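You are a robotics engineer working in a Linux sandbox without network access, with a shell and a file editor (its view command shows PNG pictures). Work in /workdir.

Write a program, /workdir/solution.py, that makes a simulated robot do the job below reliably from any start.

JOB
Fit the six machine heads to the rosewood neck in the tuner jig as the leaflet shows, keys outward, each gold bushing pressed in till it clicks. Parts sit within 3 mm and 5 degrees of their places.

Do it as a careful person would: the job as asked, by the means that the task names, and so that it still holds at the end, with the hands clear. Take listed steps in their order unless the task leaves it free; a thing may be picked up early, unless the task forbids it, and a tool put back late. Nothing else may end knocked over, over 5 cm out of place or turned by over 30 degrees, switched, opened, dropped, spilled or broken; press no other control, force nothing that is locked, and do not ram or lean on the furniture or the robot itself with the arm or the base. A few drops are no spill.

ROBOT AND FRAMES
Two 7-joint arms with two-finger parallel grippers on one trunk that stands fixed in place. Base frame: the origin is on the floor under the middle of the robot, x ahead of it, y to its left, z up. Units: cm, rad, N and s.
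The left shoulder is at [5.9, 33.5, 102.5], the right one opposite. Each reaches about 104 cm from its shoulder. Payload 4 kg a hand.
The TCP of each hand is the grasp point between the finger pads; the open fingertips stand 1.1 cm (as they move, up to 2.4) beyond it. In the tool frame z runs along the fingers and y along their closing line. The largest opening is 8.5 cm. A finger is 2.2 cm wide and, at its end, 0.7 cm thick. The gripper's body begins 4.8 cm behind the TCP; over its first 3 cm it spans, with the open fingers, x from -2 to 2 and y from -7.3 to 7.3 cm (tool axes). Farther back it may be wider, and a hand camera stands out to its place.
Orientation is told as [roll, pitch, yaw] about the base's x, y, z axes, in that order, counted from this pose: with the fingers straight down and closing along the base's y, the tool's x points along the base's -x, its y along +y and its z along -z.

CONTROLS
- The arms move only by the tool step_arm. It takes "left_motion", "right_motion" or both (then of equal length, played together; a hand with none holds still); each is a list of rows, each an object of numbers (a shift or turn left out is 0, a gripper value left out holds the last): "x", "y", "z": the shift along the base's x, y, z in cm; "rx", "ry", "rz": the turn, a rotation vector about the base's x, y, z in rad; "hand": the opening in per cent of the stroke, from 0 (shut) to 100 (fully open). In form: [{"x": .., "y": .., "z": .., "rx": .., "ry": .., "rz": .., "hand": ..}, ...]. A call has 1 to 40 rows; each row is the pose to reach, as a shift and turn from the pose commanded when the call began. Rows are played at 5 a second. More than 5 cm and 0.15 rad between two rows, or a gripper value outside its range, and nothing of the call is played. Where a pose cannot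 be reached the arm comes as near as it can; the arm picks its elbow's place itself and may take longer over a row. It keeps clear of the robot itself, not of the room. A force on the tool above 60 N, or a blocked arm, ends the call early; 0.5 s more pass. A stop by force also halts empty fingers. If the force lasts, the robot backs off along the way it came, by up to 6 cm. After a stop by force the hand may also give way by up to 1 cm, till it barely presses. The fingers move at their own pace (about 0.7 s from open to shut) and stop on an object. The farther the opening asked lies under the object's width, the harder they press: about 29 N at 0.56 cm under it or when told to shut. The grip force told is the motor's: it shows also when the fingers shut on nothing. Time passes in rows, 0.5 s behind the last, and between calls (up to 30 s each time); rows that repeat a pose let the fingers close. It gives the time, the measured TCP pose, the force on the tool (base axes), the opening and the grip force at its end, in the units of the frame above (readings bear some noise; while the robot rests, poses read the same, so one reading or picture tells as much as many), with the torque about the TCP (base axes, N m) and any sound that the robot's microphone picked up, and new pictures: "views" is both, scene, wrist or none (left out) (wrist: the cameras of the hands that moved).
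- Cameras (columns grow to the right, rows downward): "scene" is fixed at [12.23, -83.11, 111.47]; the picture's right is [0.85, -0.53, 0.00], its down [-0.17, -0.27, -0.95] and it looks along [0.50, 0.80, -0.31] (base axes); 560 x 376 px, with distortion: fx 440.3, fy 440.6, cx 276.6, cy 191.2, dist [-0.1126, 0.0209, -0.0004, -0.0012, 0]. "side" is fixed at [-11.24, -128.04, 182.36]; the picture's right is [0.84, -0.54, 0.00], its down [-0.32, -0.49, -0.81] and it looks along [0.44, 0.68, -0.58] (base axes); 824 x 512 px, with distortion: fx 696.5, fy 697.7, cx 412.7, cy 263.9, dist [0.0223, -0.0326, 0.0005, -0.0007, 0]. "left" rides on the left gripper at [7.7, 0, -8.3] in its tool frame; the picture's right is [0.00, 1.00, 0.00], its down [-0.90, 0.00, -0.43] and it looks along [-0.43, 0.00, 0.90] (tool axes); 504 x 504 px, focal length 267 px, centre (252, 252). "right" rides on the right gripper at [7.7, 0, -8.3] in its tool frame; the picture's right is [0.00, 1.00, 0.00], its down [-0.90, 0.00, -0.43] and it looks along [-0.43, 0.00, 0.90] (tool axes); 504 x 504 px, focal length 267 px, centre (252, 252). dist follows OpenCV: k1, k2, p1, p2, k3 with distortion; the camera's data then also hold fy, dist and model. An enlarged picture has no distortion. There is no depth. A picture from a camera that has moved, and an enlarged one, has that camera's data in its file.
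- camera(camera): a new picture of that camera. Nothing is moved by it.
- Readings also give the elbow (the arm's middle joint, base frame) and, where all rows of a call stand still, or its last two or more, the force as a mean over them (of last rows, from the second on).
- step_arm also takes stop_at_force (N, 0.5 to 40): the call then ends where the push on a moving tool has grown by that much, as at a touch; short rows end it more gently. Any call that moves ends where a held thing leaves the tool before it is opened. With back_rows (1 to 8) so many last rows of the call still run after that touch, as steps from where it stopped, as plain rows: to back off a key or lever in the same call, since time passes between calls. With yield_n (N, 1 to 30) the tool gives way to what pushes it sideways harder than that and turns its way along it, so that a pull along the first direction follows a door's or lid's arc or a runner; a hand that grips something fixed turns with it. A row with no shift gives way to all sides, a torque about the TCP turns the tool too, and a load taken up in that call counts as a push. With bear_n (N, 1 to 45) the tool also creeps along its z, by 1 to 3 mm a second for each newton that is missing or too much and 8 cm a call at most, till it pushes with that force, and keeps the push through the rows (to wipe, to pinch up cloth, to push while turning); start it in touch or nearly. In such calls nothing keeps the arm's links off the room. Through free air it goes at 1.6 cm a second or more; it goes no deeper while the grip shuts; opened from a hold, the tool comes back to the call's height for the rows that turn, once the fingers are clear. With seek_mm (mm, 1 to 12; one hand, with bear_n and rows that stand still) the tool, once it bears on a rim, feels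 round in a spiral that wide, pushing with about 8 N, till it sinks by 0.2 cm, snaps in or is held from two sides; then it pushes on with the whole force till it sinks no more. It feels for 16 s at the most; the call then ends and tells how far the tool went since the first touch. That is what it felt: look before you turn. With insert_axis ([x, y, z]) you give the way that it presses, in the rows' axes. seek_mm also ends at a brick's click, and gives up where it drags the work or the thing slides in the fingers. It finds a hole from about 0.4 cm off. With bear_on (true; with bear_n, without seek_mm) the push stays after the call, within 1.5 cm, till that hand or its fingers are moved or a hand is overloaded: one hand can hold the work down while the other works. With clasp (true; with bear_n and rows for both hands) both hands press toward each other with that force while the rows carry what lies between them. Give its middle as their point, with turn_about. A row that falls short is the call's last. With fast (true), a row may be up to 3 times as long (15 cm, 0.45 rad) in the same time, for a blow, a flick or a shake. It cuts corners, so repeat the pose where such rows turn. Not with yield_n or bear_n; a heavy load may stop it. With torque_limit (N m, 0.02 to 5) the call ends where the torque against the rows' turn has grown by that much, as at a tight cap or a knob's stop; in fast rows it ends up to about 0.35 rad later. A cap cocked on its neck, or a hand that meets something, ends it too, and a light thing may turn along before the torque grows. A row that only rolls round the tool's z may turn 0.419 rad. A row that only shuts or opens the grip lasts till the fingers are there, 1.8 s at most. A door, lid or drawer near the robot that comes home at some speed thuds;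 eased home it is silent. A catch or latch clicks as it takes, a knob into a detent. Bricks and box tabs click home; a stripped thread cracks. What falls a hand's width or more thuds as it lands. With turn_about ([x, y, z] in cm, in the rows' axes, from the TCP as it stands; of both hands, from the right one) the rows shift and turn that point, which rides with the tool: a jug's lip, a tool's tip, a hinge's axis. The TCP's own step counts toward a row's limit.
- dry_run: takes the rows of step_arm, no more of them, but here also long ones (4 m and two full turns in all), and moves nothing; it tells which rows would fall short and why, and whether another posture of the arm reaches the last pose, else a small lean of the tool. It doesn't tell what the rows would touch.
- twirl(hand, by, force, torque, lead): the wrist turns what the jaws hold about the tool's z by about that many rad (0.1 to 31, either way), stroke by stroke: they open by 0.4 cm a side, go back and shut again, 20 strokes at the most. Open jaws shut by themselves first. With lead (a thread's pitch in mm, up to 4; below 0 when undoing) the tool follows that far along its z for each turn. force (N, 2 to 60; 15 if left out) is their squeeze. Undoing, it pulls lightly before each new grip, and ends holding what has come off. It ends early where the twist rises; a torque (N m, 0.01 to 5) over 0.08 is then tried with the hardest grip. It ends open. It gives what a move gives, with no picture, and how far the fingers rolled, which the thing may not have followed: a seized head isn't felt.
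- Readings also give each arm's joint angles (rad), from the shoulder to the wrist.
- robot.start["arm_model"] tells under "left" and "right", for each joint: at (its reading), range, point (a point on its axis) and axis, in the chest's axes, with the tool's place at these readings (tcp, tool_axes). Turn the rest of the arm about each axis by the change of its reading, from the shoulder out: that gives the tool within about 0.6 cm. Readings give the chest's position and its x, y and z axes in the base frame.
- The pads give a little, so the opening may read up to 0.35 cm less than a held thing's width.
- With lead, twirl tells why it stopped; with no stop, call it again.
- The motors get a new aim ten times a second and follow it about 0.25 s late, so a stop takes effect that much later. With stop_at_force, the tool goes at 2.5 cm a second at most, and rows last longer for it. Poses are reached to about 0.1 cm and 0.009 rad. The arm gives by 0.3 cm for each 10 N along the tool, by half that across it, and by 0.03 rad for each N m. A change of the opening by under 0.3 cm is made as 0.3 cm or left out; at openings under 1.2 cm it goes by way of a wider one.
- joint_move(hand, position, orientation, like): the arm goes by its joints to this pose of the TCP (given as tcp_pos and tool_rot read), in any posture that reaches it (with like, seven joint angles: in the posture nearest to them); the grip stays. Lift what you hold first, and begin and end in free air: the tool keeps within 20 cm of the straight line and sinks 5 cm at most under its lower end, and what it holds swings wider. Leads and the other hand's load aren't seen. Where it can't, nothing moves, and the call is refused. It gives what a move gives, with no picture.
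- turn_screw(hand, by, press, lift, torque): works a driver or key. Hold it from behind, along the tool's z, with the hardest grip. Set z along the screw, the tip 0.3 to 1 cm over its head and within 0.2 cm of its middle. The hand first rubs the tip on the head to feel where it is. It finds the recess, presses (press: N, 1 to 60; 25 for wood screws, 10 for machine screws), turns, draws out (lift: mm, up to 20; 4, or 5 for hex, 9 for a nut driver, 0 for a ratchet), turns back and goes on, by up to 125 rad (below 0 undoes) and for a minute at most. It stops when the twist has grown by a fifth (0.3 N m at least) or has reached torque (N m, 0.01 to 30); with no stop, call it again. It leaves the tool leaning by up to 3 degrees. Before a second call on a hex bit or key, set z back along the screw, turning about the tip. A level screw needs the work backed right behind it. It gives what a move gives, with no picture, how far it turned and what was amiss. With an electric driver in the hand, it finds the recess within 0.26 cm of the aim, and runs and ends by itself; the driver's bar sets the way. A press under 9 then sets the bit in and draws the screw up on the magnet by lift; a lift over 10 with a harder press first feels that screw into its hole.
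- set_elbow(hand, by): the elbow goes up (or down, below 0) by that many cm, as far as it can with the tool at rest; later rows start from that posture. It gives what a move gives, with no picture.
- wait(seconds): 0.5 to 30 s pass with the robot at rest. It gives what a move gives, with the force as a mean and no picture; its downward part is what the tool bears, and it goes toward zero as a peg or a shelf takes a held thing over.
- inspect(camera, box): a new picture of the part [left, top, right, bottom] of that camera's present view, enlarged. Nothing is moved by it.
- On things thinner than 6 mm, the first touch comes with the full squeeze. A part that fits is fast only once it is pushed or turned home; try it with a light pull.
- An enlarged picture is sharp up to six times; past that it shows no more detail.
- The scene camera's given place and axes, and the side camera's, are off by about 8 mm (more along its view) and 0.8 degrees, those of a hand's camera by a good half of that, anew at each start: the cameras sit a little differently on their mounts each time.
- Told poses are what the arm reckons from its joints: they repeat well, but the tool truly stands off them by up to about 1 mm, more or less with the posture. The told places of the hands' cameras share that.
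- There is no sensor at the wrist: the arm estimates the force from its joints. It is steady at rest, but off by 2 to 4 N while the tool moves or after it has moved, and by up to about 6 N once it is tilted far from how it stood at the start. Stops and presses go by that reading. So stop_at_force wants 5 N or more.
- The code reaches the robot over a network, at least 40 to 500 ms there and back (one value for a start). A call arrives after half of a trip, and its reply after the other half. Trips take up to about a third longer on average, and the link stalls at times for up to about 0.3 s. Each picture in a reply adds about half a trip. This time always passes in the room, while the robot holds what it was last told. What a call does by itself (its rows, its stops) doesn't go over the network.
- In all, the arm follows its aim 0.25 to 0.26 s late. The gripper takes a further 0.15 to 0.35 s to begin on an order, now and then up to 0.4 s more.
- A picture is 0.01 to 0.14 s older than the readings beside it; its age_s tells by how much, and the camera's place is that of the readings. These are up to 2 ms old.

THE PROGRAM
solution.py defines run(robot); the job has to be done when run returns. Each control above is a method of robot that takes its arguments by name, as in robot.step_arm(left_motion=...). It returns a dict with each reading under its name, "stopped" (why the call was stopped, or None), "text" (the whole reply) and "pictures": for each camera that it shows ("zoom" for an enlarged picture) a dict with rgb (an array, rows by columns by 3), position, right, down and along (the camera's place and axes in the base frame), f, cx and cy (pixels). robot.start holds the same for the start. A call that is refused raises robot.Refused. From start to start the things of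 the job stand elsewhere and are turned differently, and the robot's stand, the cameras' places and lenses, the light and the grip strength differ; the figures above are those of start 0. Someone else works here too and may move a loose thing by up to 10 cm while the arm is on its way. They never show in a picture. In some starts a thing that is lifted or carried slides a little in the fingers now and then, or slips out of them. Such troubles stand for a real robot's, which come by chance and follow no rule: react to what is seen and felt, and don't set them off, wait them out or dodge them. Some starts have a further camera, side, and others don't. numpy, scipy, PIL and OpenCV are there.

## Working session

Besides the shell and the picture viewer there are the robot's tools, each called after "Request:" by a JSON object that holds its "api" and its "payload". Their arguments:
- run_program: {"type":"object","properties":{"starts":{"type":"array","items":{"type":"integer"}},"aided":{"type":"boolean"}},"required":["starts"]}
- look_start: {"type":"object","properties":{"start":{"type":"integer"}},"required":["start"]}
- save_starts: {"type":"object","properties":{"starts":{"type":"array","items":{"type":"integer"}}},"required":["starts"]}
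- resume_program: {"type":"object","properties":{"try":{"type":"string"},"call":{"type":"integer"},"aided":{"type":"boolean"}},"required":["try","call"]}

Start 0 reads:
time_s: 0.0
left_tcp_pos: [49.65, 22.12, 103.44]
left_tool_rot: [0.0, 0.0, 0.0]
left_contact_force: [0.0, 0.0, 0.0]
left_ft_torque: [0.0, 0.0, 0.0]
left_opening: 8.53
left_finger_force: 0.0
left_joint angles: [-0.154, 0.415, -0.597, 1.449, 0.234, 1.349, 2.688]
left_elbow: [22.29, 36.2, 141.09]
right_tcp_pos: [42.28, -18.18, 108.45]
right_tool_rot: [0.0, 0.0, 0.0]
right_contact_force: [0.0, 0.0, 0.0]
right_ft_torque: [0.0, 0.0, 0.0]
right_opening: 8.53
right_finger_force: 0.0
right_joint angles: [-0.218, 0.278, -0.803, 1.499, 0.201, 1.45, 2.55]
right_elbow: [16.7, -36.1, 143.09]
chest position: [0.0, 0.01, 102.45]
chest axes: [[1.0, 0.0, 0.0], [0.0, 1.0, 0.0], [0.0, 0.0, 1.0]]
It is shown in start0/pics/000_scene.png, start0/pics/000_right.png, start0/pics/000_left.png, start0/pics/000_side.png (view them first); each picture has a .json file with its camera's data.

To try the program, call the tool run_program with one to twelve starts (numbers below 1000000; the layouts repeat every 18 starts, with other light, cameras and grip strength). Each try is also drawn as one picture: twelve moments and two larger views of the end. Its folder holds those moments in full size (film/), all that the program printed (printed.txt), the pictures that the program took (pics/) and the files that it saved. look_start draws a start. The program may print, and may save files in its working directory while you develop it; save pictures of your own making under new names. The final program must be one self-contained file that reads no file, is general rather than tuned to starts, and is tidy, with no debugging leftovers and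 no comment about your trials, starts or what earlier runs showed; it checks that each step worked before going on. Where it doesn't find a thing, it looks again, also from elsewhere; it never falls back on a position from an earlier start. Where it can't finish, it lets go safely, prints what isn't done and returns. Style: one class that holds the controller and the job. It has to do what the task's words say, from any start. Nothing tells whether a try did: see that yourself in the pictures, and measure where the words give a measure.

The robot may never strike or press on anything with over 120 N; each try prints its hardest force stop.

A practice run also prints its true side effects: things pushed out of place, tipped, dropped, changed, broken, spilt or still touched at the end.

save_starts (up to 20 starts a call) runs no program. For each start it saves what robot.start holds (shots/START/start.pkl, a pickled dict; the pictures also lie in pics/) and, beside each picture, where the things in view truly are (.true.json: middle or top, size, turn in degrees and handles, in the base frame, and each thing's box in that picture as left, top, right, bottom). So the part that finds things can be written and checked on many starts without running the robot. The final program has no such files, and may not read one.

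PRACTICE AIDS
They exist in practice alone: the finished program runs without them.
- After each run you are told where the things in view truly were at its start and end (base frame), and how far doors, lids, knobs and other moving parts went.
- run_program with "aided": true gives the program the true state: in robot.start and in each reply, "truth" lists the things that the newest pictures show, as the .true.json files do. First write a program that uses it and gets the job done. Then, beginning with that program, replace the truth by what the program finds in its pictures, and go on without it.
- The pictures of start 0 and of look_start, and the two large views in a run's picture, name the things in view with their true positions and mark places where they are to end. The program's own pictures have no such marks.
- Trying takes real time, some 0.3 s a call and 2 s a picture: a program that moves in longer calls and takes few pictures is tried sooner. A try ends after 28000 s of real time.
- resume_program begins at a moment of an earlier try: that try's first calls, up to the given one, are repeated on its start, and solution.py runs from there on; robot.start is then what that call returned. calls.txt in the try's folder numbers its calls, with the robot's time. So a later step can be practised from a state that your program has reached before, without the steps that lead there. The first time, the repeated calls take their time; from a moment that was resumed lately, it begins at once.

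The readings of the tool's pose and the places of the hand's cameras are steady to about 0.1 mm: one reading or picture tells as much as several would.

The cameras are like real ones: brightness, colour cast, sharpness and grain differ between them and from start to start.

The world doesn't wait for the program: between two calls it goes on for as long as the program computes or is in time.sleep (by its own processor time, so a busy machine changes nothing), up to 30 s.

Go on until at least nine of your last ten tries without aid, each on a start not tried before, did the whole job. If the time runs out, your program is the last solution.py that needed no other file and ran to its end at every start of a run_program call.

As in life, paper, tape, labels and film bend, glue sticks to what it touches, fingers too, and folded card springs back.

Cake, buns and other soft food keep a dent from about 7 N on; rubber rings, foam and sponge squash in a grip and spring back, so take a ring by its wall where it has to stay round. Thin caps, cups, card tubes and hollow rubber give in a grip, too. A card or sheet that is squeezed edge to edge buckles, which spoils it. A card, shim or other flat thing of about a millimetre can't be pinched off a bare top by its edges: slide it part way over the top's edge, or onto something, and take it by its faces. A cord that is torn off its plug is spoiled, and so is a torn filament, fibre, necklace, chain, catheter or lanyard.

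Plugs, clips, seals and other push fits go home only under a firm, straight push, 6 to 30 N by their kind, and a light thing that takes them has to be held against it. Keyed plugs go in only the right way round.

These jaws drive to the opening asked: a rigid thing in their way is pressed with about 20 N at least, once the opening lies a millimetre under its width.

```bash
cd /workdir; ls -laR . | head -60; cat start0/pics/*.json; nproc; free -g; python3 -V
```

```text
.:
total 16
drwxr-xr-x  4 agent agent 4096 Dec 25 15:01 .
drwxr-xr-x 22 root  root  4096 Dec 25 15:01 ..
drwxr-xr-x  2 agent agent 4096 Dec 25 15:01 pics
drwxr-xr-x  3 agent agent 4096 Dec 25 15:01 start0

./pics:
total 8
drwxr-xr-x 2 agent agent 4096 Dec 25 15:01 .
drwxr-xr-x 4 agent agent 4096 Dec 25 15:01 ..

./start0:
total 12
drwxr-xr-x 3 agent agent 4096 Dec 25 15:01 .
drwxr-xr-x 4 agent agent 4096 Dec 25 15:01 ..
drwxr-xr-x 2 agent agent 4096 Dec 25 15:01 pics

./start0/pics:
total 1628
drwxr-xr-x 2 agent agent   4096 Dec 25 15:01 .
drwxr-xr-x 3 agent agent   4096 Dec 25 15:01 ..
-rw-r--r-- 1 agent agent    194 Jan  1  1970 000_left.json
-rw-r--r-- 1 agent agent 374670 Jan  1  1970 000_left.png
-rw-r--r-- 1 agent agent    194 Jan  1  1970 000_right.json
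-rw-r--r-- 1 agent agent 410354 Jan  1  1970 000_right.png
-rw-r--r-- 1 agent agent    275 Jan  1  1970 000_scene.json
-rw-r--r-- 1 agent agent 309091 Jan  1  1970 000_scene.png
-rw-r--r-- 1 agent agent    277 Jan  1  1970 000_side.json
-rw-r--r-- 1 agent agent 539459 Jan  1  1970 000_side.png
{"position": [42.06, 21.99, 111.79], "right": [-0.0014, 1.0, -0.0017], "down": [0.9026, 0.0019, 0.4304], "along": [0.4304, -0.001, -0.9026], "f": 266.8, "cx": 252.0, "cy": 252.0, "age_s": 0.042}{"position": [34.48, -18.12, 116.8], "right": [-0.0006, 1.0, -0.0013], "down": [0.9025, 0.0012, 0.4307], "along": [0.4307, -0.001, -0.9025], "f": 266.8, "cx": 252.0, "cy": 252.0, "age_s": 0.028}{"position": [12.23, -83.11, 111.47], "right": [0.8473, -0.531, 0.0], "down": [-0.1662, -0.2653, -0.9497], "along": [0.5043, 0.8048, -0.313], "f": 440.3, "cx": 276.6, "cy": 191.2, "fy": 440.6, "dist": [-0.1126, 0.0209, -0.0004, -0.0012, 0], "model": "radial", "age_s": 0.033}{"position": [-11.24, -128.04, 182.36], "right": [0.8413, -0.5406, 0.0], "down": [-0.316, -0.4918, -0.8113], "along": [0.4386, 0.6825, -0.5846], "f": 696.5, "cx": 412.7, "cy": 263.9, "fy": 697.7, "dist": [0.0223, -0.0326, 0.0005, -0.0007, 0], "model": "radial", "age_s": 0.027}2
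               total        used        free      shared  buff/cache   available
Mem:               3           0           3           0           0           3
Swap:              0           0           0
Python 3.13.15
```

View /workdir/start0/pics/000_scene.png

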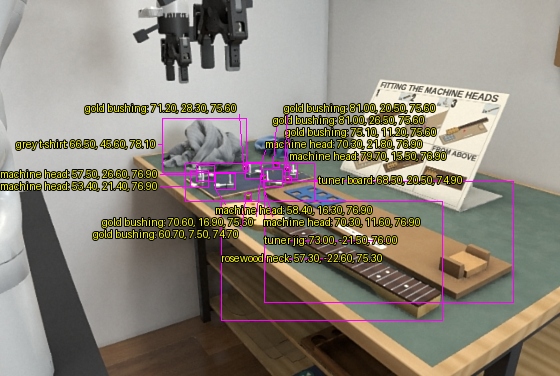

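View /workdir/start0/pics/000_right.png

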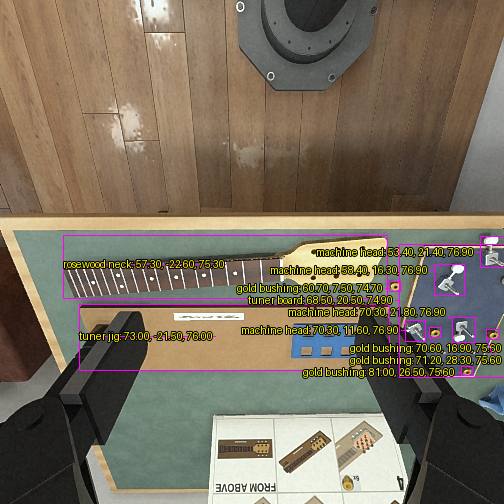

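View /workdir/start0/pics/000_left.png

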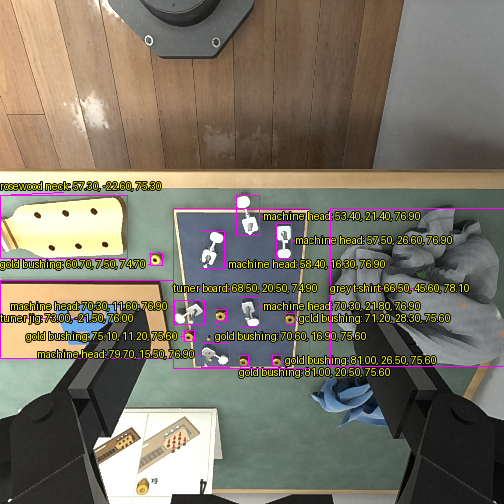

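View /workdir/start0/pics/000_side.png

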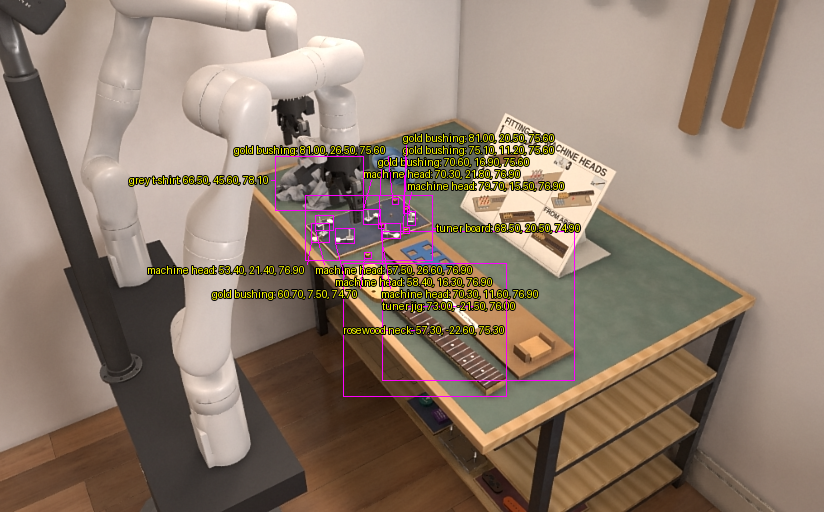

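Request:
{"api": "save_starts", "payload": {"starts": [0,1,2,3,4,5,6,7,8,9,10,11,12,13,14,15,16,17]}}

```text
shots/0: start.pkl, pics/000_scene.true.json, pics/000_right.true.json, pics/000_left.true.json, pics/000_side.true.json
shots/1: start.pkl, pics/000_scene.true.json, pics/000_right.true.json, pics/000_left.true.json, pics/000_side.true.json
shots/2: start.pkl, pics/000_scene.true.json, pics/000_right.true.json, pics/000_left.true.json, pics/000_side.true.json
shots/3: start.pkl, pics/000_scene.true.json, pics/000_right.true.json, pics/000_left.true.json, pics/000_side.true.json
shots/4: start.pkl, pics/000_scene.true.json, pics/000_right.true.json, pics/000_left.true.json, pics/000_side.true.json
shots/5: start.pkl, pics/000_scene.true.json, pics/000_right.true.json, pics/000_left.true.json, pics/000_side.true.json
shots/6: start.pkl, pics/000_scene.true.json, pics/000_right.true.json, pics/000_left.true.json, pics/000_side.true.json
shots/7: start.pkl, pics/000_scene.true.json, pics/000_right.true.json, pics/000_left.true.json, pics/000_side.true.json
shots/8: start.pkl, pics/000_scene.true.json, pics/000_right.true.json, pics/000_left.true.json, pics/000_side.true.json
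shots/9: start.pkl, pics/000_scene.true.json, pics/000_right.true.json, pics/000_left.true.json, pics/000_side.true.json
shots/10: start.pkl, pics/000_scene.true.json, pics/000_right.true.json, pics/000_left.true.json, pics/000_side.true.json
shots/11: start.pkl, pics/000_scene.true.json, pics/000_right.true.json, pics/000_left.true.json, pics/000_side.true.json
shots/12: start.pkl, pics/000_scene.true.json, pics/000_right.true.json, pics/000_left.true.json, pics/000_side.true.json
shots/13: start.pkl, pics/000_scene.true.json, pics/000_right.true.json, pics/000_left.true.json, pics/000_side.true.json
shots/14: start.pkl, pics/000_scene.true.json, pics/000_right.true.json, pics/000_left.true.json, pics/000_side.true.json
shots/15: start.pkl, pics/000_scene.true.json, pics/000_right.true.json, pics/000_left.true.json, pics/000_side.true.json
shots/16: start.pkl, pics/000_scene.true.json, pics/000_right.true.json, pics/000_left.true.json, pics/000_side.true.json
shots/17: start.pkl, pics/000_scene.true.json, pics/000_right.true.json, pics/000_left.true.json, pics/000_side.true.json
```

```bash
cd /workdir; ls -R shots | head -40; cat shots/0/pics/*left.true.json
```

```text
shots:
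0
1
10
11
12
13
14
15
16
17
2
3
4
5
6
7
8
9

shots/0:
pics
start.pkl

shots/0/pics:
000_left.json
000_left.png
000_left.true.json
000_right.json
000_right.png
000_right.true.json
000_scene.json
000_scene.png
000_scene.true.json
000_side.json
000_side.png
000_side.true.json

shots/1:
pics
{"time_s": 0.0, "things": [{"name": "tuner jig", "centre": [73.0, -21.5, 76.0], "size": [57.5, 16.0, 3.9], "yaw": -90.0, "tilt": 0, "foot_top_z": [74.0, 77.9], "box": [0, 280, 173, 358]}, {"name": "rosewood neck", "centre": [57.3, -22.6, 75.3], "size": [54.1, 8.4, 2.6], "yaw": -86.0, "tilt": 0, "foot_top_z": [74.0, 76.6], "box": [0, 195, 127, 258]}, {"name": "machine head", "centre": [57.5, 26.6, 76.9], "size": [2.0, 5.2, 4.1], "yaw": -86.0, "tilt": 0, "foot_top_z": [74.9, 79.0], "box": [276, 223, 291, 258]}, {"name": "machine head", "centre": [53.4, 21.4, 76.9], "size": [2.0, 5.2, 4.1], "yaw": 107.0, "tilt": 0, "foot_top_z": [74.9, 79.0], "box": [236, 195, 259, 235]}, {"name": "machine head", "centre": [79.7, 15.5, 76.9], "size": [2.0, 5.2, 4.1], "yaw": -38.0, "tilt": 0, "foot_top_z": [74.9, 79.0], "box": [201, 343, 229, 367]}, {"name": "machine head", "centre": [58.4, 16.3, 76.9], "size": [2.0, 5.2, 4.1], "yaw": 66.0, "tilt": 0, "foot_top_z": [74.9, 79.0], "box": [201, 231, 224, 268]}, {"name": "machine head", "centre": [70.3, 21.8, 76.9], "size": [2.0, 5.2, 4.1], "yaw": -75.0, "tilt": 0, "foot_top_z": [74.9, 79.0], "box": [241, 297, 259, 326]}, {"name": "machine head", "centre": [70.3, 11.6, 76.9], "size": [2.0, 5.2, 4.1], "yaw": -146.0, "tilt": 0, "foot_top_z": [74.9, 79.0], "box": [174, 300, 204, 324]}, {"name": "gold bushing", "centre": [70.6, 16.9, 75.6], "size": [1.6, 1.6, 1.4], "yaw": -67.0, "tilt": 0, "foot_top_z": [74.9, 76.3], "box": [215, 309, 226, 321]}, {"name": "gold bushing",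 "centre": [60.7, 7.5, 74.7], "size": [1.6, 1.6, 1.4], "yaw": -134.0, "tilt": 0, "foot_top_z": [74.0, 75.4], "box": [150, 253, 162, 265]}, {"name": "gold bushing", "centre": [75.1, 11.2, 75.6], "size": [1.6, 1.6, 1.4], "yaw": -66.0, "tilt": 0, "foot_top_z": [74.9, 76.3], "box": [184, 330, 194, 341]}, {"name": "gold bushing", "centre": [81.0, 26.5, 75.6], "size": [1.6, 1.6, 1.4], "yaw": 180.0, "tilt": 0, "foot_top_z": [74.9, 76.3], "box": [272, 355, 281, 366]}, {"name": "gold bushing", "centre": [81.0, 20.5, 75.6], "size": [1.6, 1.6, 1.4], "yaw": 180.0, "tilt": 0, "foot_top_z": [74.9, 76.3], "box": [239, 355, 248, 366]}, {"name": "gold bushing", "centre": [71.2, 28.3, 75.6], "size": [1.6, 1.6, 1.4], "yaw": -130.0, "tilt": 0, "foot_top_z": [74.9, 76.3], "box": [285, 313, 295, 324]}, {"name": "tuner board", "centre": [68.5, 20.5, 74.9], "size": [19.0, 31.0, 1.8], "yaw": -90.0, "tilt": 0, "foot_top_z": [74.0, 75.8], "box": [173, 208, 309, 368]}, {"name": "grey t-shirt", "centre": [66.5, 45.6, 78.1], "corners": [[65.0, 34.3, 76.9], [80.5, 45.5, 74.2], [67.0, 57.5, 74.7], [52.5, 49.8, 75.2]], "top_z": 88.1, "own_corners": [[52.9, 50.0, 74.2], [66.5, 47.4, 74.1], [57.9, 37.9, 74.3], [59.5, 53.5, 74.1]], "lies_open": 0.13, "neck": [80.4, 44.7, 74.9], "box": [330, 208, 504, 366]}]}
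```

```bash
cd /workdir; cat > /tmp/a.py <<'E'
import pickle,json,numpy as np
from PIL import Image
s=pickle.load(open('shots/0/start.pkl','rb'))
for k,v in s.items():
    if k=='pictures':
        for n,p in v.items(): print(n,{a:(b if a!='rgb' else b.shape) for a,b in p.items()})
    else: print(k,v)
for name in ['left','right','scene']:
    ims=[Image.open(f'shots/{i}/pics/000_{name}.png') for i in range(18)]
    w,h=ims[0].size
    for part in range(2):
        M=Image.new('RGB',(w*3,h*3))
        for j in range(9):
            M.paste(ims[part*9+j],((j%3)*w,(j//3)*h))
        M.save(f'/tmp/m_{name}_{part}.png')
E
python3 /tmp/a.py
```

```text
stopped None
text time_s: 0.0
left_tcp_pos: [49.65, 22.12, 103.44]
left_tool_rot: [0.0, 0.0, 0.0]
left_contact_force: [0.0, 0.0, 0.0]
left_ft_torque: [0.0, 0.0, 0.0]
left_opening: 8.53
left_finger_force: 0.0
left_joint angles: [-0.154, 0.415, -0.597, 1.449, 0.234, 1.349, 2.688]
left_elbow: [22.29, 36.2, 141.09]
right_tcp_pos: [42.28, -18.18, 108.45]
right_tool_rot: [0.0, 0.0, 0.0]
right_contact_force: [0.0, 0.0, 0.0]
right_ft_torque: [0.0, 0.0, 0.0]
right_opening: 8.53
right_finger_force: 0.0
right_joint angles: [-0.218, 0.278, -0.803, 1.499, 0.201, 1.45, 2.55]
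right_elbow: [16.7, -36.1, 143.09]
chest position: [0.0, 0.01, 102.45]
chest axes: [[1.0, 0.0, 0.0], [0.0, 1.0, 0.0], [0.0, 0.0, 1.0]]
time_s 0.0
left_tcp_pos [49.65, 22.12, 103.44]
left_tool_rot [0.0, 0.0, 0.0]
left_contact_force [0.0, 0.0, 0.0]
left_ft_torque [0.0, 0.0, 0.0]
left_opening 8.53
left_finger_force 0.0
left_joint angles [-0.154, 0.415, -0.597, 1.449, 0.234, 1.349, 2.688]
left_elbow [22.29, 36.2, 141.09]
right_tcp_pos [42.28, -18.18, 108.45]
right_tool_rot [0.0, 0.0, 0.0]
right_contact_force [0.0, 0.0, 0.0]
right_ft_torque [0.0, 0.0, 0.0]
right_opening 8.53
right_finger_force 0.0
right_joint angles [-0.218, 0.278, -0.803, 1.499, 0.201, 1.45, 2.55]
right_elbow [16.7, -36.1, 143.09]
chest position [0.0, 0.01, 102.45]
chest axes [[1.0, 0.0, 0.0], [0.0, 1.0, 0.0], [0.0, 0.0, 1.0]]
scene {'position': array([ 12.23, -83.11, 111.47]), 'right': array([ 0.8473, -0.531 ,  0.    ]), 'down': array([-0.1662, -0.2653, -0.9497]), 'along': array([ 0.5043,  0.8048, -0.313 ]), 'f': 440.3, 'cx': 276.6, 'cy': 191.2, 'fy': 440.6, 'dist': array([-0.1126,  0.0209, -0.0004, -0.0012,  0.    ]), 'model': 'radial', 'age_s': 0.033, 'rgb': (376, 560, 3)}
right {'position': array([ 34.48, -18.12, 116.8 ]), 'right': array([-6.0e-04,  1.0e+00, -1.3e-03]), 'down': array([0.9025, 0.0012, 0.4307]), 'along': array([ 0.4307, -0.001 , -0.9025]), 'f': 266.8, 'cx': 252.0, 'cy': 252.0, 'age_s': 0.028, 'rgb': (504, 504, 3)}
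left {'position': array([ 42.06,  21.99, 111.79]), 'right': array([-0.0014,  1.    , -0.0017]), 'down': array([0.9026, 0.0019, 0.4304]), 'along': array([ 0.4304, -0.001 , -0.9026]), 'f': 266.8, 'cx': 252.0, 'cy': 252.0, 'age_s': 0.042, 'rgb': (504, 504, 3)}
side {'position': array([ -11.24, -128.04,  182.36]), 'right': array([ 0.8413, -0.5406,  0.    ]), 'down': array([-0.316 , -0.4918, -0.8113]), 'along': array([ 0.4386,  0.6825, -0.5846]), 'f': 696.5, 'cx': 412.7, 'cy': 263.9, 'fy': 697.7, 'dist': array([ 0.0223, -0.0326,  0.0005, -0.0007,  0.    ]), 'model': 'radial', 'age_s': 0.027, 'rgb': (512, 824, 3)}
arm_model {'left': {'at': [-0.15394, 0.41486, -0.59655, 1.44845, 0.23422, 1.34966, 2.68728], 'range': [[-3.05433, 3.05433], [-2.19911, 2.19911], [-3.05433, 3.05433], [0.03491, 2.53073], [-3.05433, 3.05433], [-2.04204, 2.04204], [-3.05433, 3.05433]], 'point': [[6.0, 33.0, -12.84], [5.92, 33.53, 0.0], [14.2, 35.46, 19.25], [22.34, 36.19, 38.65], [40.36, 26.69, 34.23], [49.64, 22.14, 31.9], [49.64, 22.12, 15.16]], 'axis': [[0.0, 0.0, -1.0], [-0.1533, 0.9882, 0.0], [0.3983, 0.0618, 0.9152], [0.3813, 0.8963, -0.2265], [0.8766, -0.4283, -0.2192], [0.439, 0.8985, -0.0001], [0.0001, -0.0001, -1.0]], 'slides': [False, False, False, False, False, False, False], 'tcp': [49.64, 22.12, 0.95], 'tool_axes': [[-1.0, 0.0001, -0.0001], [0.0001, 1.0, -0.0001], [0.0001, -0.0001, -1.0]]}, 'right': {'at': [-0.21747, 0.27838, -0.80303, 1.49854, 0.20071, 1.4495, 2.55045], 'range': [[-3.05433, 3.05433], [-2.19911, 2.19911], [-3.05433, 3.05433], [0.03491, 2.53073], [-3.05433, 3.05433], [-2.04204, 2.04204], [-3.05433, 3.05433]], 'point': [[6.0, -33.0, -12.84], [5.88, -33.52, 0.0], [11.39, -35.39, 20.23], [16.7, -36.11, 40.58], [33.55, -24.07, 38.19], [42.28, -18.2, 36.91], [42.27, -18.19, 20.16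]], 'axis': [[0.0, 0.0, 1.0], [0.2158, 0.9764, 0.0], [-0.2683, 0.0593, -0.9615], [-0.5256, 0.8275, 0.1977], [-0.8246, -0.5526, 0.1209], [-0.5567, 0.8307, -0.0003], [-0.0003, 0.0002, 1.0]], 'slides': [False, False, False, False, False, False, False], 'tcp': [42.28, -18.19, 5.96], 'tool_axes': [[-1.0, 0.0007, -0.0003], [0.0007, 1.0, -0.0002], [0.0003, -0.0002, -1.0]]}}
```

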